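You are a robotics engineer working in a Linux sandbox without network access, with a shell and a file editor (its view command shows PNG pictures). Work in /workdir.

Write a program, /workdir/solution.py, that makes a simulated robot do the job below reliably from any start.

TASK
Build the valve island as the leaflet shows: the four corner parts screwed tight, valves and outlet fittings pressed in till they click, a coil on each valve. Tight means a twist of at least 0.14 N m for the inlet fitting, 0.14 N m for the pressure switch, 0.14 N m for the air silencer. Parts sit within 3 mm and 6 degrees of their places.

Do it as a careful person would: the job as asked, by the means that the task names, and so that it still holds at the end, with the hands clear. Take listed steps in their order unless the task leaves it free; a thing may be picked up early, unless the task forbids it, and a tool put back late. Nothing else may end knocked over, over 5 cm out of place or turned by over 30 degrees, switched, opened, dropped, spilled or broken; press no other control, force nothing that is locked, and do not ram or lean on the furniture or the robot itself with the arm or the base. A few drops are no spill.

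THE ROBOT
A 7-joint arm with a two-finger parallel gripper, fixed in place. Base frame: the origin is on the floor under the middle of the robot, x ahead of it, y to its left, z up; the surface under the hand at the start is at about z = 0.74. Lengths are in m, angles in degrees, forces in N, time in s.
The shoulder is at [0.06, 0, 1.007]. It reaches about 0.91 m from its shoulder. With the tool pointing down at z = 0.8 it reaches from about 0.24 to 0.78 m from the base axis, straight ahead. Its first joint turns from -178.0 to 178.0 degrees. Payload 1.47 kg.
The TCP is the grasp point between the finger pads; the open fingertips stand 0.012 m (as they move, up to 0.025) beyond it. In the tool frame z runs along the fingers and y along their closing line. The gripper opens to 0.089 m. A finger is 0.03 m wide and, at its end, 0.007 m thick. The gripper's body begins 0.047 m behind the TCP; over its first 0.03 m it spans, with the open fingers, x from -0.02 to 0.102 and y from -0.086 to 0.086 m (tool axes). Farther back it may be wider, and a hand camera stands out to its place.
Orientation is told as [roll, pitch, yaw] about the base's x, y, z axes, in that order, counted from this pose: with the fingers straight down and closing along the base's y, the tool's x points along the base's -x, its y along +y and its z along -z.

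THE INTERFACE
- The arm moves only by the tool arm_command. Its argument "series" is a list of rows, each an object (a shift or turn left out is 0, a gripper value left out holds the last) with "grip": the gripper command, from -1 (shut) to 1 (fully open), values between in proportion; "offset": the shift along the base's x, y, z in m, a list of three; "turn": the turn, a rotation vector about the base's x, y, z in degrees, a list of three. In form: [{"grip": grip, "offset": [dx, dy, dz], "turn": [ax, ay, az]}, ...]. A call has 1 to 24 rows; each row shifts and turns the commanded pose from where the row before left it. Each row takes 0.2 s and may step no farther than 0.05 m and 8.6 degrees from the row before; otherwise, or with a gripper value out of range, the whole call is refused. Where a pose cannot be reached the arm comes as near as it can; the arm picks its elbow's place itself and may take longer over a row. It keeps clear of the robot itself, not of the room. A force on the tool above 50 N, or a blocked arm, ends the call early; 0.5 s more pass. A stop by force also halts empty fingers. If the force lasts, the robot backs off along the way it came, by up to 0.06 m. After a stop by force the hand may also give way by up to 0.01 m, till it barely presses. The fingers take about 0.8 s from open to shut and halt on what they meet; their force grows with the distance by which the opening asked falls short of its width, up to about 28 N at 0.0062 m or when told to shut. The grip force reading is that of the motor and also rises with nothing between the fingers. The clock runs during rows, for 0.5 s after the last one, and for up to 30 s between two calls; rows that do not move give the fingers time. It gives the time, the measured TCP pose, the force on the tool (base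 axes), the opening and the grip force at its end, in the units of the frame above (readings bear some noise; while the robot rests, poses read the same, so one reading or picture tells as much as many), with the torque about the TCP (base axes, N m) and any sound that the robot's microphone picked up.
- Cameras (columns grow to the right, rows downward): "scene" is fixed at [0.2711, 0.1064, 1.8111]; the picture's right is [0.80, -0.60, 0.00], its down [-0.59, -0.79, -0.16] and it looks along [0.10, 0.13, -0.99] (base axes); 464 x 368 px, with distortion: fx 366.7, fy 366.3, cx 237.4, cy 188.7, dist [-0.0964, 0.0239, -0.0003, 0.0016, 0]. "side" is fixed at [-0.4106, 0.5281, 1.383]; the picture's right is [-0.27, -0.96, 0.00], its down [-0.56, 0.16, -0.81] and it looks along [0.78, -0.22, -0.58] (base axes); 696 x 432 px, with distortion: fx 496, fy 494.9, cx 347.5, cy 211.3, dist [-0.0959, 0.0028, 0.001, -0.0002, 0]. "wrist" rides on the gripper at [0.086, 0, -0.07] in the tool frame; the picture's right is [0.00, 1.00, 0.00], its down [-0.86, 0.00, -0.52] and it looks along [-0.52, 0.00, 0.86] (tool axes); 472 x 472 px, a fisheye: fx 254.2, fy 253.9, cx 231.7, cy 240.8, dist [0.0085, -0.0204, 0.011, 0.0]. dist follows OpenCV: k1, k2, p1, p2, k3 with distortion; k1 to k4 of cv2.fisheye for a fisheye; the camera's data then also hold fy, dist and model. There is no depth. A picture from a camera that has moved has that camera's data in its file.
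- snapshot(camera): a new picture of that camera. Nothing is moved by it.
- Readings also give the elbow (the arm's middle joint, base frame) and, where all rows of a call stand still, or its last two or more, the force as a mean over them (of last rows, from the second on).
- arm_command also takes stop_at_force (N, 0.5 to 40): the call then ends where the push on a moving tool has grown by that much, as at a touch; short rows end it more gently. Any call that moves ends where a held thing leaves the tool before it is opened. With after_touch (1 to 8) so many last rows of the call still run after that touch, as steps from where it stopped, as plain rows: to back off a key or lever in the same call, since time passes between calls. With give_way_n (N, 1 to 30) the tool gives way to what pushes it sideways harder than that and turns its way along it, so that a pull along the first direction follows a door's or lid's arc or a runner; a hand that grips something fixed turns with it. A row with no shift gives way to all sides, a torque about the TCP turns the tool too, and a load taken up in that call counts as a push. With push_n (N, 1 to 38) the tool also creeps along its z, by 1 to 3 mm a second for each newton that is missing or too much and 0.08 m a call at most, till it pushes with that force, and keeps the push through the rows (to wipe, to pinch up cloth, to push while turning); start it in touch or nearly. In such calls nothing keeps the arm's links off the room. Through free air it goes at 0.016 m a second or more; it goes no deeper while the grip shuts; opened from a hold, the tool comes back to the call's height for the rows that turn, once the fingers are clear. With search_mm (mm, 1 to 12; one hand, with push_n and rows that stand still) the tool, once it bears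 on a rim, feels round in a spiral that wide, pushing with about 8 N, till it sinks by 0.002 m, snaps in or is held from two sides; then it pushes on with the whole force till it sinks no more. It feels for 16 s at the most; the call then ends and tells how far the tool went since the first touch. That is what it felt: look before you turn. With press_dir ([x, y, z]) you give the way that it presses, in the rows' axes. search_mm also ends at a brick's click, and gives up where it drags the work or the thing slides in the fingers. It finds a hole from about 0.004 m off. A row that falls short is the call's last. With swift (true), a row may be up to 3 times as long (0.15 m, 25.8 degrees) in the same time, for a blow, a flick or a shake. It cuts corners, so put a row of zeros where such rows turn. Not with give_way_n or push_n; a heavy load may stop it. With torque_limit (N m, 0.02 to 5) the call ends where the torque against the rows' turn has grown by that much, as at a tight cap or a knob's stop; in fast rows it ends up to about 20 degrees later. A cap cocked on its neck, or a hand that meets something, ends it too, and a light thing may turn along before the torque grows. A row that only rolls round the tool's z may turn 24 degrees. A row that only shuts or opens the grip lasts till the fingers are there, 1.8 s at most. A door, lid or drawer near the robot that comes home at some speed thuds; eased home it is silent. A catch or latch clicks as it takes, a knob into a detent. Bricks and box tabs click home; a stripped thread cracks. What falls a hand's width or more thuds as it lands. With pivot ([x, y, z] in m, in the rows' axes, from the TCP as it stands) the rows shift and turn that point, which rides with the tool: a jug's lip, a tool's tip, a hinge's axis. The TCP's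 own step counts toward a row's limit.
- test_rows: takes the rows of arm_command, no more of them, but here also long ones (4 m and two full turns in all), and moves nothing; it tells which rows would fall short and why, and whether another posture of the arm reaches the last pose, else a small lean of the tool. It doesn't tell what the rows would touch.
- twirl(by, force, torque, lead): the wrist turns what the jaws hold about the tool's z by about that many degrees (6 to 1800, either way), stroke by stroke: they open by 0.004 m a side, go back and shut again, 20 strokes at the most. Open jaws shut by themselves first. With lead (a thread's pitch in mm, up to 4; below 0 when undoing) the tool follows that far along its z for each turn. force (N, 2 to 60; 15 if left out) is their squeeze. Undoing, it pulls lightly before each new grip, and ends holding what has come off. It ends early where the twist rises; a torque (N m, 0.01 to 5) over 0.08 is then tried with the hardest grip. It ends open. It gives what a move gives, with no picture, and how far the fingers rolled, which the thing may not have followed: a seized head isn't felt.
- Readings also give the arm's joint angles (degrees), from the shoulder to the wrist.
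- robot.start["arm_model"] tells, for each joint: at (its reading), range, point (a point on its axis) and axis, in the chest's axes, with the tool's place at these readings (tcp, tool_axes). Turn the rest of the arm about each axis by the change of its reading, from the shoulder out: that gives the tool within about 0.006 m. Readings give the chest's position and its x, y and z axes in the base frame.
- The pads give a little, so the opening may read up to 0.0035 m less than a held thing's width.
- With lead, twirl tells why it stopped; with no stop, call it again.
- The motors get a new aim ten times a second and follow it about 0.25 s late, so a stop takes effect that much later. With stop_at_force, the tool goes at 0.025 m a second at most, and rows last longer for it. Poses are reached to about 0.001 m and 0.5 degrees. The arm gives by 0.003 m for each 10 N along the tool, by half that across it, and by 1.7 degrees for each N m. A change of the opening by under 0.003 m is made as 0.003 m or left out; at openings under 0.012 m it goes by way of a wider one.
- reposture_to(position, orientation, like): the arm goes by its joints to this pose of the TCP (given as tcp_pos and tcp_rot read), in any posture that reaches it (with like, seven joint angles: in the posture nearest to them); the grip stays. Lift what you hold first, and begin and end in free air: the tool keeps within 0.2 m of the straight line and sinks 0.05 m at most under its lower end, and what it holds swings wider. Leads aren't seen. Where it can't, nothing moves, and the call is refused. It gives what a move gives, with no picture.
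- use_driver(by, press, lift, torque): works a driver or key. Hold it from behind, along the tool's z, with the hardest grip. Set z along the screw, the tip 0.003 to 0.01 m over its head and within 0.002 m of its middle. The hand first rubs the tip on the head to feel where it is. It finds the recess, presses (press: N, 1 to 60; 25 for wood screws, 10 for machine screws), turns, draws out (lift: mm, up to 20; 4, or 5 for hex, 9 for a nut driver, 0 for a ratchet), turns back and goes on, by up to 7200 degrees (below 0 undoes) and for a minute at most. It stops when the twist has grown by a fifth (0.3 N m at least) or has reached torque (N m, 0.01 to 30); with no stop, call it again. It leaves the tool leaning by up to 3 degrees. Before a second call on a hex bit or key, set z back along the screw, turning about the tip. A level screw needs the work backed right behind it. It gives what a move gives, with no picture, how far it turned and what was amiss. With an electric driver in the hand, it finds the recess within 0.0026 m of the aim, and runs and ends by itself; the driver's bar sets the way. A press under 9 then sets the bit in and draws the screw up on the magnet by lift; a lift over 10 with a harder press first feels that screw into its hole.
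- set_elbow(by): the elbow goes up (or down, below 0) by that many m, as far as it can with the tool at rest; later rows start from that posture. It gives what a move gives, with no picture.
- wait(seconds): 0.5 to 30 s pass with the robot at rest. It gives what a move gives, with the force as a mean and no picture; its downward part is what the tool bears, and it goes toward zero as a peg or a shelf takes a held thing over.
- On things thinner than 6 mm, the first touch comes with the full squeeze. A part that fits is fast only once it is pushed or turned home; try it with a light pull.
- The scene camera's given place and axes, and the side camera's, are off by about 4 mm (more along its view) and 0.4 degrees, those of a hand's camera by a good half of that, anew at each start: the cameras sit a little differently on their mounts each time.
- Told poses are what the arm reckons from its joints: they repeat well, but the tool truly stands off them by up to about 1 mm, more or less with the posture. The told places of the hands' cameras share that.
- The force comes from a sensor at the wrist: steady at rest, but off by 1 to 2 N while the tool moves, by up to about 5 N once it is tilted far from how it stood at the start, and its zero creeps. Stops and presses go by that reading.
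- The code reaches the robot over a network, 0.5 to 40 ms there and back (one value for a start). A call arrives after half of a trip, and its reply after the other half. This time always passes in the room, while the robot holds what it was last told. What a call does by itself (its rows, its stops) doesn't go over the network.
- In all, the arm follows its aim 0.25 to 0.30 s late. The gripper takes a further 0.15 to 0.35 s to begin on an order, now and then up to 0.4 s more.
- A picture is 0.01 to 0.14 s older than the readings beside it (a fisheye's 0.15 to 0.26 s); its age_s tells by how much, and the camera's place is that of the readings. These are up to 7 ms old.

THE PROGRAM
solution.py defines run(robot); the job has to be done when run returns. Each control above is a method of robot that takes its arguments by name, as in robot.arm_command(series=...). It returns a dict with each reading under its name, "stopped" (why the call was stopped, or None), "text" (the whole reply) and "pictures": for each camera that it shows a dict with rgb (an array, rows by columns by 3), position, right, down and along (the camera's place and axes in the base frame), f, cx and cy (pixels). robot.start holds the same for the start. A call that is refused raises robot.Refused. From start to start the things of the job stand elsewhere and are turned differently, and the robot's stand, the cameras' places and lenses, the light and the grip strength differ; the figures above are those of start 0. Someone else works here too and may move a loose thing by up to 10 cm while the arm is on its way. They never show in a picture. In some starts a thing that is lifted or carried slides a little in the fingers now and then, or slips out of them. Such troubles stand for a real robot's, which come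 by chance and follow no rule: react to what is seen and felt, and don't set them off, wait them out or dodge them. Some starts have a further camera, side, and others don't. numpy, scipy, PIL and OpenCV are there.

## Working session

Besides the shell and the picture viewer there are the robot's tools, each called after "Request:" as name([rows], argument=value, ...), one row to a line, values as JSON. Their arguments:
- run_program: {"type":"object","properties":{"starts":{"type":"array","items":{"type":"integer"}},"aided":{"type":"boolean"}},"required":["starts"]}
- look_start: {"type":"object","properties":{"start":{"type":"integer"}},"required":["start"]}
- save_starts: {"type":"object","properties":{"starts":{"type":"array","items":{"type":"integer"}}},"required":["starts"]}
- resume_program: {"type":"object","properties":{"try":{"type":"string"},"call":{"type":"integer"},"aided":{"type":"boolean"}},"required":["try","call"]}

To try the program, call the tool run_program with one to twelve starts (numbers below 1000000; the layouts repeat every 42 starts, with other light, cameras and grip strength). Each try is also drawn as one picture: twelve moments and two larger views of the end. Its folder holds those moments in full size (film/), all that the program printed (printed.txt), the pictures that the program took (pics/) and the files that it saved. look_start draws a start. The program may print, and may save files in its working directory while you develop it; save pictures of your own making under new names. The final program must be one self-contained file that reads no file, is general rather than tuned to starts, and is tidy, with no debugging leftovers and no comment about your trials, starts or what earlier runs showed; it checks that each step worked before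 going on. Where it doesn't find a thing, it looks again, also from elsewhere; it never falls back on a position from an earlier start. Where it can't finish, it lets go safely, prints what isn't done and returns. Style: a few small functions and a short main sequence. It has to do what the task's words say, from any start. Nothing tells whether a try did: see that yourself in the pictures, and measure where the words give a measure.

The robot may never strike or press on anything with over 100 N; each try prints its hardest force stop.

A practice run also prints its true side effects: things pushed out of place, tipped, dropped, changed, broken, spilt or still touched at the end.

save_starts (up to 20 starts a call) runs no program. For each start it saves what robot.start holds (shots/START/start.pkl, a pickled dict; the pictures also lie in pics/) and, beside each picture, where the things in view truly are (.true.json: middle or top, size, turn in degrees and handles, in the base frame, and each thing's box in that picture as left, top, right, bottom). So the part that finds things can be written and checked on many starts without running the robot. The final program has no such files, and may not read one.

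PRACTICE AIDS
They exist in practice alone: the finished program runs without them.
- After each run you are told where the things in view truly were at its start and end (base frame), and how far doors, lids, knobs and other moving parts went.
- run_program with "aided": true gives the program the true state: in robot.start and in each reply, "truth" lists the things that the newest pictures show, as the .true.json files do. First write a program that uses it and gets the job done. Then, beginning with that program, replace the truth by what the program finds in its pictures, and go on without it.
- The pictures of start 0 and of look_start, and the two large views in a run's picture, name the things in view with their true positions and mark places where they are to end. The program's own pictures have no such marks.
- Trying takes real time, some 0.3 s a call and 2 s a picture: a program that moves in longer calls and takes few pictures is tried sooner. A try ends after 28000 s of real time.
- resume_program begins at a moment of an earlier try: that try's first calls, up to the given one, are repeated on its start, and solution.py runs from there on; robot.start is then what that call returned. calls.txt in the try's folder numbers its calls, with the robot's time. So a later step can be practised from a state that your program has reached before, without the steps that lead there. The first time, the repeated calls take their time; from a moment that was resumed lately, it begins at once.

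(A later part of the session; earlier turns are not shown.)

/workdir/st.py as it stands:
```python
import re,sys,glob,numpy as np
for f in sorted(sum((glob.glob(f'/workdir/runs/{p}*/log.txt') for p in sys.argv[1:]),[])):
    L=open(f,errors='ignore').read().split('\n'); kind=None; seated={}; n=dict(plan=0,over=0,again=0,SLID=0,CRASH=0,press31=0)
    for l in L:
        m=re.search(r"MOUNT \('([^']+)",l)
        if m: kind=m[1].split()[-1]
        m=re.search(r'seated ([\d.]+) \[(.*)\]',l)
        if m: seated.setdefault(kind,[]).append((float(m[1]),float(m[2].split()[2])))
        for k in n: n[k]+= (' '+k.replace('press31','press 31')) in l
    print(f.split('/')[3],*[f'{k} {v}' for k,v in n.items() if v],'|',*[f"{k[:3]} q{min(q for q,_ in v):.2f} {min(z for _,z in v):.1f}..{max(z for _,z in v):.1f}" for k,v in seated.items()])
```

Request:
run_program(starts=[210,211,212,213,214,216,217,218,220,223,224,225])

```text
start 210: the program ran to its end; ended at 1715 s after 693 calls; force stops 0; side effects: none; picture: runs/026_start210/film.png
truly, at the start (base frame, m): valve manifold middle [0.379, 0.348, 0.753], turned -148.0 degrees; solenoid coil middle [0.071, 0.52, 0.767], turned 82.0 degrees; solenoid coil middle [0.225, 0.526, 0.767], turned -1.0 degrees; solenoid coil middle [0.128, 0.465, 0.767], turned 120.0 degrees; solenoid coil middle [0.183, 0.433, 0.767], turned -171.0 degrees; air valve middle [0.171, 0.68, 0.781], turned -45.0 degrees; outlet fitting middle [0.493, 0.153, 0.761], turned -45.0 degrees; outlet fitting middle [0.554, 0.0, 0.747], turned 67.0 degrees; air valve middle [0.337, 0.501, 0.774], turned -34.0 degrees; outlet fitting middle [0.535, 0.111, 0.761], turned -45.0 degrees; outlet fitting middle [0.532, 0.27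, 0.747], turned 45.0 degrees; air valve middle [0.214, 0.638, 0.781], turned -45.0 degrees; outlet fitting middle [0.578, 0.068, 0.761], turned -45.0 degrees; outlet fitting middle [0.468, 0.087, 0.747], turned 115.0 degrees; air valve middle [0.299, 0.553, 0.781], turned -45.0 degrees; outlet fitting middle [0.62, 0.026, 0.761], turned -45.0 degrees
truly, at the end (base frame, m): valve manifold middle [0.379, 0.348, 0.753], turned -148.0 degrees; solenoid coil middle [0.331, 0.304, 0.812], turned 1.0 degrees; solenoid coil middle [0.439, 0.371, 0.812], turned 53.0 degrees; solenoid coil middle [0.367, 0.326, 0.812], turned 50.0 degrees; solenoid coil middle [0.403, 0.349, 0.812], turned -117.0 degrees; air valve middle [0.432, 0.381, 0.792], turned -148.0 degrees; outlet fitting middle [0.405, 0.425, 0.773], turned -179.0 degrees; outlet fitting middle [0.46, 0.337, 0.773], turned -163.0 degrees; air valve middle [0.397, 0.359, 0.793], turned -148.0 degrees; outlet fitting middle [0.333, 0.381, 0.773], turned -155.0 degrees; outlet fitting middle [0.424, 0.315, 0.773], turned -156.0 degrees; air valve middle [0.361, 0.337, 0.792], turned -148.0 degrees; outlet fitting middle [0.369, 0.403, 0.773], turned -175.0 degrees; outlet fitting middle [0.388, 0.293, 0.773], turned -145.0 degrees; air valve middle [0.325, 0.315, 0.793], turned -148.0 degrees; outlet fitting middle [0.298, 0.359, 0.773], turned -135.0 degrees
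The valve island is built.
real 2730 cpu 367

start 211: the program ran to its end; ended at 1885 s after 791 calls; force stops 0; side effects: none; picture: runs/026_start211/film.png
truly, at the start (base frame, m): valve manifold middle [0.436, 0.002, 0.753], turned 29.0 degrees; solenoid coil middle [0.432, 0.362, 0.767], turned 62.0 degrees; solenoid coil middle [0.431, 0.269, 0.767], turned 132.0 degrees; solenoid coil middle [0.355, 0.253, 0.767], turned -21.0 degrees; solenoid coil middle [0.325, 0.412, 0.767], turned 6.0 degrees; air valve middle [0.507, 0.41, 0.781], turned -88.0 degrees; outlet fitting middle [0.355, -0.206, 0.761], turned -89.0 degrees; outlet fitting middle [0.415, -0.205, 0.761], turned -89.0 degrees; air valve middle [0.512, 0.29, 0.781], turned -88.0 degrees; outlet fitting middle [0.355, -0.266, 0.761], turned -89.0 degrees; outlet fitting middle [0.415, -0.265, 0.761], turned -89.0 degrees; air valve middle [0.384, 0.154, 0.774], turned -15.0 degrees; outlet fitting middle [0.291, -0.333, 0.747], turned 175.0 degrees; outlet fitting middle [0.416, -0.325, 0.761], turned -89.0 degrees; air valve middle [0.421, 0.132, 0.751], turned 57.0 degrees; outlet fitting middle [0.298, -0.386, 0.747], turned -82.0 degrees
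truly, at the end (base frame, m): valve manifold middle [0.436, 0.002, 0.753], turned 29.0 degrees; solenoid coil middle [0.449, 0.022, 0.812], turned -58.0 degrees; solenoid coil middle [0.375, -0.018, 0.812], turned 170.0 degrees; solenoid coil middle [0.411, 0.002, 0.812], turned -5.0 degrees; solenoid coil middle [0.485, 0.043, 0.812], turned -118.0 degrees; air valve middle [0.381, -0.029, 0.793], turned 29.0 degrees; outlet fitting middle [0.442, -0.054, 0.773], turned 108.0 degrees; outlet fitting middle [0.429, 0.057, 0.773], turned -78.0 degrees; air valve middle [0.417, -0.009, 0.793], turned 29.0 degrees; outlet fitting middle [0.406, -0.074, 0.773], turned 97.0 degrees; outlet fitting middle [0.355, 0.017, 0.773], turned -8.0 degrees; air valve middle [0.454, 0.011, 0.792], turned 29.0 degrees; outlet fitting middle [0.516, -0.014, 0.773], turned 40.0 degrees; outlet fitting middle [0.466, 0.078, 0.773], turned -103.0 degrees; air valve middle [0.491, 0.032, 0.793], turned 29.0 degrees; outlet fitting middle [0.479, -0.034, 0.773], turned -87.0 degrees
Looking round again: the part slipped out of the jaws.
Looking round again: the part slipped out of the jaws.
Looking round again: the part slipped out of the jaws.
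The valve island is built.
real 3119 cpu 474

start 212: the program ran to its end; ended at 1809 s after 723 calls; force stops 0; side effects: none; picture: runs/026_start212/film.png
truly, at the start (base frame, m): valve manifold middle [0.444, 0.02, 0.753], turned -81.0 degrees; solenoid coil middle [0.489, 0.392, 0.767], turned 166.0 degrees; solenoid coil middle [0.393, 0.223, 0.767], turned -53.0 degrees; solenoid coil middle [0.458, 0.226, 0.767], turned 74.0 degrees; solenoid coil middle [0.352, 0.321, 0.767], turned -152.0 degrees; air valve middle [0.577, 0.16, 0.751], turned 175.0 degrees; outlet fitting middle [0.357, -0.19, 0.761], turned -90.0 degrees; outlet fitting middle [0.417, -0.19, 0.761], turned -90.0 degrees; air valve middle [0.515, 0.295, 0.781], turned -89.0 degrees; outlet fitting middle [0.297, -0.274, 0.747], turned -179.0 degrees; outlet fitting middle [0.417, -0.25, 0.761], turned -90.0 degrees; air valve middle [0.514, 0.355, 0.781], turned -89.0 degrees; outlet fitting middle [0.357, -0.31, 0.761], turned -90.0 degrees; outlet fitting middle [0.29, -0.377, 0.747], turned -159.0 degrees; air valve middle [0.516, 0.235, 0.781], turned -89.0 degrees; outlet fitting middle [0.357, -0.37, 0.761], turned -90.0 degrees
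truly, at the end (base frame, m): valve manifold middle [0.444, 0.02, 0.753], turned -82.0 degrees; solenoid coil middle [0.465, -0.04, 0.812], turned -3.0 degrees; solenoid coil middle [0.459, 0.001, 0.812], turned -98.0 degrees; solenoid coil middle [0.452, 0.043, 0.812], turned 168.0 degrees; solenoid coil middle [0.447, 0.085, 0.812], turned -56.0 degrees; air valve middle [0.447, 0.0, 0.793], turned -82.0 degrees; outlet fitting middle [0.389, 0.034, 0.773], turned 50.0 degrees; outlet fitting middle [0.486, 0.09, 0.773], turned -60.0 degrees; air valve middle [0.441, 0.041, 0.793], turned -82.0 degrees; outlet fitting middle [0.401, -0.049, 0.773], turned 34.0 degrees; outlet fitting middle [0.492, 0.049, 0.773], turned 73.0 degrees; air valve middle [0.435, 0.083, 0.793], turned -82.0 degrees; outlet fitting middle [0.383, 0.075, 0.773], turned 65.0 degrees; outlet fitting middle [0.504, -0.034, 0.773], turned -96.0 degrees; air valve middle [0.453, -0.042, 0.793], turned -82.0 degrees; outlet fitting middle [0.395, -0.008, 0.773], turned -112.0 degrees
The valve island is built.
real 3030 cpu 422

start 213: the program ran to its end; ended at 1951 s after 802 calls; force stops 0; side effects: none; picture: runs/026_start213/film.png
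truly, at the start (base frame, m): valve manifold middle [0.43, 0.057, 0.753], turned -15.0 degrees; solenoid coil middle [0.278, 0.389, 0.751], turned 98.0 degrees; solenoid coil middle [0.362, 0.215, 0.751], turned -45.0 degrees; solenoid coil middle [0.429, 0.326, 0.767], turned -139.0 degrees; solenoid coil middle [0.369, 0.42, 0.767], turned -164.0 degrees; air valve middle [0.502, 0.46, 0.781], turned -90.0 degrees; outlet fitting middle [0.357, -0.14, 0.761], turned -90.0 degrees; outlet fitting middle [0.417, -0.14, 0.761], turned -90.0 degrees; air valve middle [0.502, 0.34, 0.781], turned -90.0 degrees; outlet fitting middle [0.357, -0.2, 0.761], turned -90.0 degrees; outlet fitting middle [0.293, -0.199, 0.747], turned -42.0 degrees; air valve middle [0.502, 0.4, 0.781], turned -90.0 degrees; outlet fitting middle [0.357, -0.26, 0.761], turned -90.0 degrees; outlet fitting middle [0.417, -0.26, 0.761], turned -90.0 degrees; air valve middle [0.485, 0.225, 0.774], turned 88.0 degrees; outlet fitting middle [0.357, -0.32, 0.761], turned -90.0 degrees
truly, at the end (base frame, m): valve manifold middle [0.43, 0.057, 0.753], turned -14.0 degrees; solenoid coil middle [0.495, 0.052, 0.812], turned 135.0 degrees; solenoid coil middle [0.454, 0.063, 0.812], turned -47.0 degrees; solenoid coil middle [0.372, 0.085, 0.812], turned -93.0 degrees; solenoid coil middle [0.412, 0.074, 0.812], turned -136.0 degrees; air valve middle [0.451, 0.052, 0.793], turned -14.0 degrees; outlet fitting middle [0.356, 0.022, 0.773], turned 97.0 degrees; outlet fitting middle [0.464, 0.102, 0.773], turned -56.0 degrees; air valve middle [0.41, 0.062, 0.792], turned -14.0 degrees; outlet fitting middle [0.397, 0.012, 0.773], turned 105.0 degrees; outlet fitting middle [0.504, 0.091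, 0.773], turned -97.0 degrees; air valve middle [0.369, 0.073, 0.793], turned -14.0 degrees; outlet fitting middle [0.478, -0.009, 0.773], turned 171.0 degrees; outlet fitting middle [0.382, 0.123, 0.773], turned 11.0 degrees; air valve middle [0.491, 0.041, 0.793], turned -14.0 degrees; outlet fitting middle [0.438, 0.001, 0.773], turned 162.0 degrees
Looking round again: the part slipped out of the jaws.
Looking round again: the part slipped out of the jaws.
Looking round again: the part slipped out of the jaws.
Looking round again: the part slipped out of the jaws.
The valve island is built.
real 3188 cpu 519

start 214: the program ran to its end; ended at 1727 s after 703 calls; force stops 0; side effects: none; picture: runs/026_start214/film.png
truly, at the start (base frame, m): valve manifold middle [0.307, 0.343, 0.753], turned -145.0 degrees; solenoid coil middle [0.064, 0.599, 0.767], turned -14.0 degrees; solenoid coil middle [0.12, 0.462, 0.767], turned 58.0 degrees; solenoid coil middle [0.182, 0.473, 0.767], turned -109.0 degrees; solenoid coil middle [0.15, 0.518, 0.767], turned 72.0 degrees; air valve middle [0.096, 0.685, 0.781], turned -47.0 degrees; outlet fitting middle [0.422, 0.153, 0.761], turned -45.0 degrees; outlet fitting middle [0.465, 0.196, 0.761], turned -45.0 degrees; air valve middle [0.178, 0.598, 0.781], turned -47.0 degrees; outlet fitting middle [0.465, 0.111, 0.761], turned -45.0 degrees; outlet fitting middle [0.363, 0.117, 0.747], turned -140.0 degrees; air valve middle [0.148, 0.37, 0.774], turned -79.0 degrees; outlet fitting middle [0.465, 0.276, 0.747], turned 52.0 degrees; outlet fitting middle [0.549, 0.111, 0.761], turned -45.0 degrees; air valve middle [0.219, 0.554, 0.781], turned -47.0 degrees; outlet fitting middle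 [0.488, -0.009, 0.747], turned -119.0 degrees
truly, at the end (base frame, m): valve manifold middle [0.306, 0.342, 0.753], turned -145.0 degrees; solenoid coil middle [0.262, 0.295, 0.812], turned 58.0 degrees; solenoid coil middle [0.331, 0.344, 0.812], turned 102.0 degrees; solenoid coil middle [0.296, 0.319, 0.812], turned -174.0 degrees; solenoid coil middle [0.365, 0.368, 0.812], turned 108.0 degrees; air valve middle [0.289, 0.33, 0.793], turned -145.0 degrees; outlet fitting middle [0.294, 0.396, 0.773], turned 170.0 degrees; outlet fitting middle [0.388, 0.336, 0.773], turned 48.0 degrees; air valve middle [0.323, 0.354, 0.793], turned -145.0 degrees; outlet fitting middle [0.328, 0.421, 0.773], turned 179.0 degrees; outlet fitting middle [0.285, 0.263, 0.773], turned 69.0 degrees; air valve middle [0.358, 0.378, 0.793], turned -145.0 degrees; outlet fitting middle [0.259, 0.372, 0.773], turned 120.0 degrees; outlet fitting middle [0.319, 0.287, 0.773], turned 1.0 degrees; air valve middle [0.255, 0.306, 0.793], turned -145.0 degrees; outlet fitting middle [0.225, 0.348, 0.773], turned 166.0 degrees
Looking round again: the part slipped out of the jaws.
The valve island is built.
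real 3000 cpu 414

start 216: the program ran to its end; ended at 1661 s after 682 calls; force stops 0; side effects: none; picture: runs/026_start216/film.png
truly, at the start (base frame, m): valve manifold middle [0.395, 0.274, 0.753], turned -38.0 degrees; solenoid coil middle [0.103, 0.566, 0.767], turned -54.0 degrees; solenoid coil middle [0.158, 0.3, 0.751], turned -36.0 degrees; solenoid coil middle [0.238, 0.394, 0.767], turned 4.0 degrees; solenoid coil middle [0.182, 0.513, 0.767], turned 179.0 degrees; air valve middle [0.167, 0.614, 0.781], turned -45.0 degrees; outlet fitting middle [0.493, 0.083, 0.761], turned -45.0 degrees; outlet fitting middle [0.535, 0.125, 0.761], turned -45.0 degrees; air valve middle [0.252, 0.529, 0.781], turned -45.0 degrees; outlet fitting middle [0.535, 0.04, 0.761], turned -45.0 degrees; outlet fitting middle [0.578, 0.083, 0.761], turned -45.0 degrees; air valve middle [0.399, 0.484, 0.751], turned 51.0 degrees; outlet fitting middle [0.578, -0.002, 0.761], turned -45.0 degrees; outlet fitting middle [0.62, 0.04, 0.761], turned -45.0 degrees; air valve middle [0.295, 0.487, 0.781], turned -45.0 degrees; outlet fitting middle [0.62, -0.045, 0.761], turned -45.0 degrees
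truly, at the end (base frame, m): valve manifold middle [0.395, 0.274, 0.753], turned -38.0 degrees; solenoid coil middle [0.385, 0.296, 0.812], turned -84.0 degrees; solenoid coil middle [0.453, 0.244, 0.812], turned -68.0 degrees; solenoid coil middle [0.419, 0.27, 0.812], turned -147.0 degrees; solenoid coil middle [0.352, 0.322, 0.812], turned 168.0 degrees; air valve middle [0.345, 0.312, 0.793], turned -38.0 degrees; outlet fitting middle [0.379, 0.22, 0.773], turned 125.0 degrees; outlet fitting middle [0.443, 0.302, 0.773], turned -146.0 degrees; air valve middle [0.378, 0.287, 0.793], turned -38.0 degrees; outlet fitting middle [0.313, 0.271, 0.773], turned 109.0 degrees; outlet fitting middle [0.41, 0.327, 0.773], turned -20.0 degrees; air valve middle [0.411, 0.261, 0.793], turned -38.0 degrees; outlet fitting middle [0.346, 0.245, 0.773], turned 117.0 degrees; outlet fitting middle [0.377, 0.353, 0.773], turned -13.0 degrees; air valve middle [0.445, 0.235, 0.793], turned -38.0 degrees; outlet fitting middle [0.412, 0.194, 0.773], turned 159.0 degrees
The valve island is built.
real 2606 cpu 338

start 217: the program ran to its end; ended at 2154 s after 879 calls; force stops 0; side effects: none; picture: runs/026_start217/film.png
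truly, at the start (base frame, m): valve manifold middle [0.372, 0.444, 0.753], turned 36.0 degrees; solenoid coil middle [0.07, 0.631, 0.767], turned 24.0 degrees; solenoid coil middle [0.371, 0.661, 0.751], turned 107.0 degrees; solenoid coil middle [0.109, 0.492, 0.751], turned 26.0 degrees; solenoid coil middle [0.198, 0.609, 0.767], turned 170.0 degrees; air valve middle [0.136, 0.786, 0.781], turned -45.0 degrees; outlet fitting middle [0.458, 0.259, 0.761], turned -45.0 degrees; outlet fitting middle [0.5, 0.302, 0.761], turned -45.0 degrees; air valve middle [0.289, 0.584, 0.751], turned 55.0 degrees; outlet fitting middle [0.5, 0.217, 0.761], turned -45.0 degrees; outlet fitting middle [0.542, 0.259, 0.761], turned -45.0 degrees; air valve middle [0.178, 0.744, 0.781], turned -45.0 degrees; outlet fitting middle [0.542, 0.175, 0.761], turned -45.0 degrees; outlet fitting middle [0.539, 0.083, 0.747], turned -57.0 degrees; air valve middle [0.183, 0.476, 0.753], turned -66.0 degrees; outlet fitting middle [0.496, 0.126, 0.747], turned 4.0 degrees
truly, at the end (base frame, m): valve manifold middle [0.372, 0.444, 0.753], turned 36.0 degrees; solenoid coil middle [0.313, 0.418, 0.812], turned 77.0 degrees; solenoid coil middle [0.383, 0.467, 0.812], turned 144.0 degrees; solenoid coil middle [0.416, 0.491, 0.812], turned 111.0 degrees; solenoid coil middle [0.348, 0.442, 0.812], turned 98.0 degrees; air valve middle [0.389, 0.457, 0.792], turned 36.0 degrees; outlet fitting middle [0.385, 0.39, 0.773], turned 66.0 degrees; outlet fitting middle [0.359, 0.499, 0.773], turned -112.0 degrees; air valve middle [0.355, 0.432, 0.793], turned 36.0 degrees; outlet fitting middle [0.42, 0.414, 0.773], turned 107.0 degrees; outlet fitting middle [0.325, 0.474, 0.773],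 turned -82.0 degrees; air valve middle [0.321, 0.408, 0.792], turned 36.0 degrees; outlet fitting middle [0.351, 0.365, 0.773], turned 64.0 degrees; outlet fitting middle [0.393, 0.523, 0.773], turned 59.0 degrees; air valve middle [0.423, 0.481, 0.793], turned 36.0 degrees; outlet fitting middle [0.454, 0.439, 0.773], turned 65.0 degrees
Looking round again: the part slipped out of the jaws.
Looking round again: the part slipped out of the jaws.
Looking round again: the part slipped out of the jaws.
The valve island is built.
real 3450 cpu 596

start 218: the program ran to its end; ended at 2547 s after 1080 calls; force stops 0; side effects: none; picture: runs/026_start218/film.png
truly, at the start (base frame, m): valve manifold middle [0.415, 0.266, 0.753], turned 29.0 degrees; solenoid coil middle [-0.008, 0.461, 0.751], turned 157.0 degrees; solenoid coil middle [0.275, 0.382, 0.751], turned 28.0 degrees; solenoid coil middle [0.216, 0.324, 0.751], turned 33.0 degrees; solenoid coil middle [0.117, 0.446, 0.767], turned 50.0 degrees; air valve middle [0.171, 0.609, 0.781], turned -45.0 degrees; outlet fitting middle [0.493, 0.083, 0.761], turned -45.0 degrees; outlet fitting middle [0.535, 0.125, 0.761], turned -45.0 degrees; air valve middle [0.256, 0.525, 0.781], turned -45.0 degrees; outlet fitting middle [0.535, 0.04, 0.761], turned -45.0 degrees; outlet fitting middle [0.482, 0.012, 0.747], turned 50.0 degrees; air valve middle [0.214, 0.567, 0.781], turned -45.0 degrees; outlet fitting middle [0.578, -0.002, 0.761], turned -45.0 degrees; outlet fitting middle [0.62, 0.04, 0.761], turned -45.0 degrees; air valve middle [0.362, 0.463, 0.774], turned 136.0 degrees; outlet fitting middle [0.539, -0.059, 0.747], turned -142.0 degrees
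truly, at the end (base frame, m): valve manifold middle [0.415, 0.266, 0.753], turned 29.0 degrees; solenoid coil middle [0.464, 0.308, 0.812], turned 105.0 degrees; solenoid coil middle [0.427, 0.287, 0.812], turned 156.0 degrees; solenoid coil middle [0.391, 0.266, 0.812], turned 108.0 degrees; solenoid coil middle [0.354, 0.245, 0.812], turned -101.0 degrees; air valve middle [0.434, 0.276, 0.792], turned 29.0 degrees; outlet fitting middle [0.423, 0.21, 0.773], turned -30.0 degrees; outlet fitting middle [0.335, 0.28, 0.773], turned -158.0 degrees; air valve middle [0.397, 0.256, 0.793], turned 29.0 degrees; outlet fitting middle [0.386, 0.19, 0.773], turned -40.0 degrees; outlet fitting middle [0.445, 0.342, 0.773], turned 150.0 degrees; air valve middle [0.36, 0.235, 0.793], turned 29.0 degrees; outlet fitting middle [0.459, 0.231, 0.773], turned 9.0 degrees; outlet fitting middle [0.371, 0.301, 0.773], turned 146.0 degrees; air valve middle [0.47, 0.297, 0.793], turned 29.0 degrees; outlet fitting middle [0.496, 0.252, 0.773], turned -151.0 degrees
Looking round again: the part slipped out of the jaws.
Looking round again: the part slipped out of the jaws.
Looking round again: the green valve was not grasped as planned.
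Looking round again: the red valve did not go in.
Looking round again: the part slipped out of the jaws.
Looking round again: the part slipped out of the jaws.
The valve island is built.
real 3828 cpu 774

start 220: the program ran to its end; ended at 1686 s after 671 calls; force stops 0; side effects: none; picture: runs/026_start220/film.png
truly, at the start (base frame, m): valve manifold middle [0.401, 0.354, 0.753], turned 145.0 degrees; solenoid coil middle [0.114, 0.551, 0.767], turned -76.0 degrees; solenoid coil middle [0.002, 0.537, 0.767], turned -106.0 degrees; solenoid coil middle [0.036, 0.476, 0.767], turned -35.0 degrees; solenoid coil middle [0.14, 0.462, 0.767], turned -125.0 degrees; air valve middle [0.136, 0.645, 0.781], turned -45.0 degrees; outlet fitting middle [0.448, 0.042, 0.747], turned -45.0 degrees; outlet fitting middle [0.5, 0.16, 0.761], turned -45.0 degrees; air valve middle [0.221, 0.56, 0.781], turned -45.0 degrees; outlet fitting middle [0.488, -0.001, 0.747], turned -119.0 degrees; outlet fitting middle [0.499, 0.075, 0.761], turned 56.0 degrees; air valve middle [0.178, 0.602, 0.781], turned -45.0 degrees; outlet fitting middle [0.542, 0.033, 0.761], turned -45.0 degrees; outlet fitting middle [0.585, 0.076, 0.761], turned -45.0 degrees; air valve middle [0.184, 0.331, 0.751], turned -156.0 degrees; outlet fitting middle [0.542, 0.118, 0.761], turned -172.0 degrees
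truly, at the end (base frame, m): valve manifold middle [0.401, 0.354, 0.753], turned 145.0 degrees; solenoid coil middle [0.412, 0.332, 0.812], turned 74.0 degrees; solenoid coil middle [0.342, 0.38, 0.812], turned -102.0 degrees; solenoid coil middle [0.376, 0.356, 0.812], turned 107.0 degrees; solenoid coil middle [0.446, 0.308, 0.812], turned 164.0 degrees; air valve middle [0.384, 0.366, 0.792], turned 145.0 degrees; outlet fitting middle [0.379, 0.432, 0.773], turned 55.0 degrees; outlet fitting middle [0.423, 0.275, 0.773], turned 159.0 degrees; air valve middle [0.418, 0.342, 0.793], turned 145.0 degrees; outlet fitting middle [0.413, 0.408, 0.773], turned -137.0 degrees; outlet fitting middle [0.319, 0.347, 0.773], turned -67.0 degrees; air valve middle [0.453, 0.318, 0.793], turned 145.0 degrees; outlet fitting middle [0.448, 0.384, 0.773], turned -94.0 degrees; outlet fitting middle [0.354, 0.323, 0.773], turned -135.0 degrees; air valve middle [0.349, 0.39, 0.793], turned 145.0 degrees; outlet fitting middle [0.482, 0.36, 0.773], turned 11.0 degrees
Looking round again: the fingers met something beside the part.
The valve island is built.
real 2801 cpu 396

start 223: the program ran to its end; ended at 2119 s after 847 calls; force stops 0; side effects: none; picture: runs/026_start223/film.png
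truly, at the start (base frame, m): valve manifold middle [0.313, 0.435, 0.753], turned 72.0 degrees; solenoid coil middle [0.269, 0.582, 0.751], turned -148.0 degrees; solenoid coil middle [0.1, 0.613, 0.767], turned -43.0 degrees; solenoid coil middle [0.022, 0.611, 0.767], turned -177.0 degrees; solenoid coil middle [0.08, 0.517, 0.767], turned -113.0 degrees; air valve middle [0.105, 0.758, 0.781], turned -47.0 degrees; outlet fitting middle [0.422, 0.224, 0.761], turned -45.0 degrees; outlet fitting middle [0.465, 0.266, 0.761], turned -45.0 degrees; air valve middle [0.187, 0.671, 0.781], turned -47.0 degrees; outlet fitting middle [0.465, 0.182, 0.761], turned -45.0 degrees; outlet fitting middle [0.507, 0.224, 0.761], turned -45.0 degrees; air valve middle [0.146, 0.715, 0.781], turned -47.0 degrees; outlet fitting middle [0.418, 0.136, 0.747], turned -179.0 degrees; outlet fitting middle [0.391, 0.168, 0.747], turned -16.0 degrees; air valve middle [0.229, 0.628, 0.781], turned -47.0 degrees; outlet fitting middle [0.477, 0.077, 0.747], turned -73.0 degrees
truly, at the end (base frame, m): valve manifold middle [0.313, 0.435, 0.753], turned 72.0 degrees; solenoid coil middle [0.321, 0.499, 0.812], turned 20.0 degrees; solenoid coil middle [0.308, 0.459, 0.812], turned 166.0 degrees; solenoid coil middle [0.281, 0.379, 0.812], turned 144.0 degrees; solenoid coil middle [0.295, 0.419, 0.812], turned 138.0 degrees; air valve middle [0.32, 0.455, 0.793], turned 72.0 degrees; outlet fitting middle [0.342, 0.359, 0.773], turned -13.0 degrees; outlet fitting middle [0.257, 0.432, 0.773], turned -149.0 degrees; air valve middle [0.307, 0.415, 0.793], turned 72.0 degrees; outlet fitting middle [0.356, 0.399, 0.773], turned 10.0 degrees; outlet fitting middle [0.244, 0.392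, 0.773], turned -110.0 degrees; air valve middle [0.293, 0.376, 0.793], turned 72.0 degrees; outlet fitting middle [0.382, 0.479, 0.773], turned -41.0 degrees; outlet fitting middle [0.283, 0.512, 0.773], turned 146.0 degrees; air valve middle [0.333, 0.495, 0.793], turned 72.0 degrees; outlet fitting middle [0.369, 0.439, 0.773], turned 131.0 degrees
Looking round again: the part slipped out of the jaws.
Looking round again: the part slipped out of the jaws.
The valve island is built.
real 3279 cpu 573

start 224: the program ran to its end; ended at 1775 s after 716 calls; force stops 0; side effects: none; picture: runs/026_start224/film.png
truly, at the start (base frame, m): valve manifold middle [0.41, 0.326, 0.753], turned -145.0 degrees; solenoid coil middle [0.109, 0.49, 0.767], turned -147.0 degrees; solenoid coil middle [0.187, 0.334, 0.751], turned 100.0 degrees; solenoid coil middle [0.199, 0.512, 0.767], turned -92.0 degrees; solenoid coil middle [0.245, 0.344, 0.751], turned 17.0 degrees; air valve middle [0.194, 0.641, 0.781], turned -43.0 degrees; outlet fitting middle [0.528, 0.118, 0.761], turned -45.0 degrees; outlet fitting middle [0.574, 0.241, 0.747], turned 6.0 degrees; air valve middle [0.282, 0.559, 0.781], turned -43.0 degrees; outlet fitting middle [0.571, 0.076, 0.761], turned -45.0 degrees; outlet fitting middle [0.613, 0.118, 0.761], turned -45.0 degrees; air valve middle [0.238, 0.6, 0.781], turned -43.0 degrees; outlet fitting middle [0.6, -0.045, 0.747], turned -171.0 degrees; outlet fitting middle [0.656, 0.076, 0.761], turned -45.0 degrees; air valve middle [0.374, 0.478, 0.774], turned -35.0 degrees; outlet fitting middle [0.546, 0.006, 0.747], turned 120.0 degrees
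truly, at the end (base frame, m): valve manifold middle [0.41, 0.326, 0.753], turned -145.0 degrees; solenoid coil middle [0.434, 0.328, 0.812], turned -71.0 degrees; solenoid coil middle [0.365, 0.28, 0.812], turned -40.0 degrees; solenoid coil middle [0.469, 0.352, 0.812], turned -7.0 degrees; solenoid coil middle [0.399, 0.304, 0.812], turned -64.0 degrees; air valve middle [0.462, 0.362, 0.793], turned -145.0 degrees; outlet fitting middle [0.397, 0.381, 0.773], turned -140.0 degrees; outlet fitting middle [0.387, 0.247, 0.773], turned -23.0 degrees; air valve middle [0.427, 0.338, 0.793], turned -145.0 degrees; outlet fitting middle [0.432, 0.405, 0.773], turned -144.0 degrees; outlet fitting middle [0.456, 0.295, 0.773], turned 84.0 degrees; air valve middle [0.392, 0.314, 0.793], turned -145.0 degrees; outlet fitting middle [0.328, 0.333, 0.773], turned -127.0 degrees; outlet fitting middle [0.422, 0.271, 0.773], turned 7.0 degrees; air valve middle [0.358, 0.29, 0.792], turned -145.0 degrees; outlet fitting middle [0.363, 0.357, 0.773], turned 79.0 degrees
Looking round again: the part slipped out of the jaws.
The valve island is built.
real 3020 cpu 440

start 225: the program ran to its end; ended at 1903 s after 752 calls; force stops 0; side effects: none; picture: runs/026_start225/film.png
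truly, at the start (base frame, m): valve manifold middle [0.221, 0.454, 0.753], turned -67.0 degrees; solenoid coil middle [-0.068, 0.574, 0.767], turned 3.0 degrees; solenoid coil middle [-0.025, 0.487, 0.751], turned 135.0 degrees; solenoid coil middle [-0.114, 0.696, 0.767], turned -112.0 degrees; solenoid coil middle [0.043, 0.604, 0.767], turned 96.0 degrees; air valve middle [-0.012, 0.786, 0.781], turned -44.0 degrees; outlet fitting middle [0.259, 0.221, 0.747], turned 55.0 degrees; outlet fitting middle [0.359, 0.302, 0.761], turned -45.0 degrees; air valve middle [0.074, 0.702, 0.781], turned -44.0 degrees; outlet fitting middle [0.305, 0.187, 0.747], turned -135.0 degrees; outlet fitting middle [0.401, 0.259, 0.761], turned -45.0 degrees; air valve middle [0.031, 0.744, 0.781], turned -44.0 degrees; outlet fitting middle [0.443, 0.133, 0.761], turned -52.0 degrees; outlet fitting middle [0.443, 0.217, 0.761], turned -45.0 degrees; air valve middle [0.117, 0.66, 0.781], turned -44.0 degrees; outlet fitting middle [0.329, 0.15, 0.747], turned -179.0 degrees
truly, at the end (base frame, m): valve manifold middle [0.22, 0.454, 0.753], turned -67.0 degrees; solenoid coil middle [0.239, 0.439, 0.812], turned 56.0 degrees; solenoid coil middle [0.256, 0.4, 0.812], turned -37.0 degrees; solenoid coil middle [0.223, 0.478, 0.812], turned 91.0 degrees; solenoid coil middle [0.206, 0.516, 0.812], turned -27.0 degrees; air valve middle [0.196, 0.512, 0.792], turned -67.0 degrees; outlet fitting middle [0.164, 0.452, 0.773], turned 28.0 degrees; outlet fitting middle [0.293, 0.416, 0.773], turned -56.0 degrees; air valve middle [0.212, 0.473, 0.792], turned -67.0 degrees; outlet fitting middle [0.197, 0.375, 0.773], turned 0.0 degrees; outlet fitting middle [0.243, 0.532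, 0.773], turned 116.0 degrees; air valve middle [0.229, 0.434, 0.792], turned -67.0 degrees; outlet fitting middle [0.148, 0.491, 0.773], turned 179.0 degrees; outlet fitting middle [0.26, 0.493, 0.773], turned 3.0 degrees; air valve middle [0.245, 0.396, 0.793], turned -67.0 degrees; outlet fitting middle [0.181, 0.414, 0.773], turned -180.0 degrees
The valve island is built.
real 3166 cpu 480
```

```bash
cd /workdir; python3 st.py 026; grep -h "CRASH" runs/026_start*/log.txt | head; grep -H "TROUBLE" runs/026_start*/log.txt | grep -v slipped; grep -h " coil h" runs/026_start*/log.txt | awk '{print $5}' | sort -n | tr '\n' ' '; echo; grep -c "replan True" runs/026_start*/log.txt | tr '\n' ' '; cat show.sh
```

```text
026_start210 plan 31 over 20 | sil q0.50 -1.4..-0.9 inl q0.82 -1.2..-1.2 swi q0.71 -0.7..-0.7 fit q0.57 -0.9..1.7 val q0.57 -0.4..0.5 coi q0.61 -0.3..0.1
026_start211 plan 32 over 20 again 1 SLID 1 | sil q0.51 -1.4..-0.9 inl q0.81 -0.9..-0.9 swi q0.71 -1.5..-1.5 fit q0.59 -1.0..1.8 val q0.53 -1.0..1.3 coi q0.60 -0.6..-0.1
026_start212 plan 34 over 20 | sil q0.60 -1.2..-1.1 inl q0.86 -0.7..-0.7 swi q0.69 -0.8..-0.8 fit q0.61 -0.9..1.9 val q0.59 -1.1..-0.4 coi q0.62 -0.5..0.5
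026_start213 plan 31 over 23 SLID 1 press31 1 | sil q0.55 -1.6..-1.4 inl q0.82 -0.9..-0.9 swi q0.70 -1.2..-1.2 fit q0.60 -0.9..1.9 val q0.56 -1.1..-0.0 coi q0.61 -0.3..0.2
026_start214 plan 32 over 20 SLID 2 | sil q0.63 -1.8..-1.3 inl q0.79 -1.3..-1.3 swi q0.74 -1.8..-1.8 fit q0.44 -1.1..1.9 val q0.54 -1.2..0.7 coi q0.51 -0.6..0.6
026_start216 plan 29 over 20 | sil q0.56 -1.7..-1.1 inl q0.81 -0.6..-0.6 swi q0.82 -1.4..-1.4 fit q0.53 -0.8..1.8 val q0.59 -1.1..-0.0 coi q0.61 0.2..1.4
026_start217 plan 37 over 20 SLID 1 | sil q0.55 -1.3..-1.1 inl q0.86 -0.8..-0.8 swi q0.69 -1.6..-1.6 fit q0.53 -1.0..1.8 val q0.57 -0.8..0.7 coi q0.57 -1.3..0.3
026_start218 plan 47 over 28 SLID 2 | sil q0.54 -1.1..-1.0 inl q0.75 -1.3..-1.3 swi q0.70 -1.6..-1.6 fit q0.60 -0.9..1.8 val q0.59 -0.9..-0.5 coi q0.58 -0.5..0.5
026_start220 plan 29 over 20 | sil q0.48 -1.2..-1.0 inl q0.78 -0.9..-0.9 swi q0.72 -2.1..-2.1 fit q0.54 -0.9..-0.6 val q0.56 -1.5..0.0 coi q0.62 -0.5..0.2
026_start223 plan 39 over 20 SLID 1 | sil q0.51 -1.4..-1.2 inl q0.88 -0.9..-0.9 swi q0.69 -1.6..-1.6 fit q0.54 -0.9..0.2 val q0.55 -0.9..0.9 coi q0.59 -1.6..0.8
026_start224 plan 32 over 20 SLID 3 | sil q0.61 -1.5..-1.2 inl q0.80 -0.8..-0.8 swi q0.65 -1.3..-1.3 fit q0.47 -0.8..1.8 val q0.61 -0.4..0.9 coi q0.57 -0.7..0.2
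026_start225 plan 36 over 20 | sil q0.58 -1.7..-1.5 inl q0.74 -1.1..-1.1 swi q0.65 -0.5..-0.5 fit q0.48 -0.8..1.6 val q0.58 -1.1..-0.5 coi q0.59 -1.5..-0.1
runs/026_start218/log.txt:[500 1310] TROUBLE the green valve was not grasped as planned
runs/026_start218/log.txt:[640 1612] TROUBLE the red valve did not go in
runs/026_start220/log.txt:[105 289] TROUBLE the fingers met something beside the part
-0.03 0.06 0.09 0.09 0.13 0.15 0.26 0.26 0.33 0.33 0.34 0.36 0.37 0.40 0.40 0.42 0.49 0.49 0.50 0.51 0.51 0.53 0.53 0.54 0.55 0.55 0.58 0.62 0.63 0.65 0.67 0.68 0.69 0.70 0.72 0.75 0.78 0.84 0.86 0.88 0.92 0.92 0.93 0.96 1.03 1.04 1.07 1.94 
runs/026_start210/log.txt:0 runs/026_start211/log.txt:0 runs/026_start212/log.txt:2 runs/026_start213/log.txt:1 runs/026_start214/log.txt:0 runs/026_start216/log.txt:0 runs/026_start217/log.txt:0 runs/026_start218/log.txt:3 runs/026_start220/log.txt:0 runs/026_start223/log.txt:1 runs/026_start224/log.txt:1 runs/026_start225/log.txt:1 #!/bin/sh
# show.sh run_start [from [to]] : log lines between call numbers
awk -v a=${2:-0} -v b=${3:-999999} '{n=substr($1,2)+0} substr($0,1,1)!="[" || (n>=a && n<=b)' /workdir/runs/$1/log.txt | sed 's/  */ /g; s/\[ /[/g; s/ \]/]/g' | cut -c1-${W:-230}
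```

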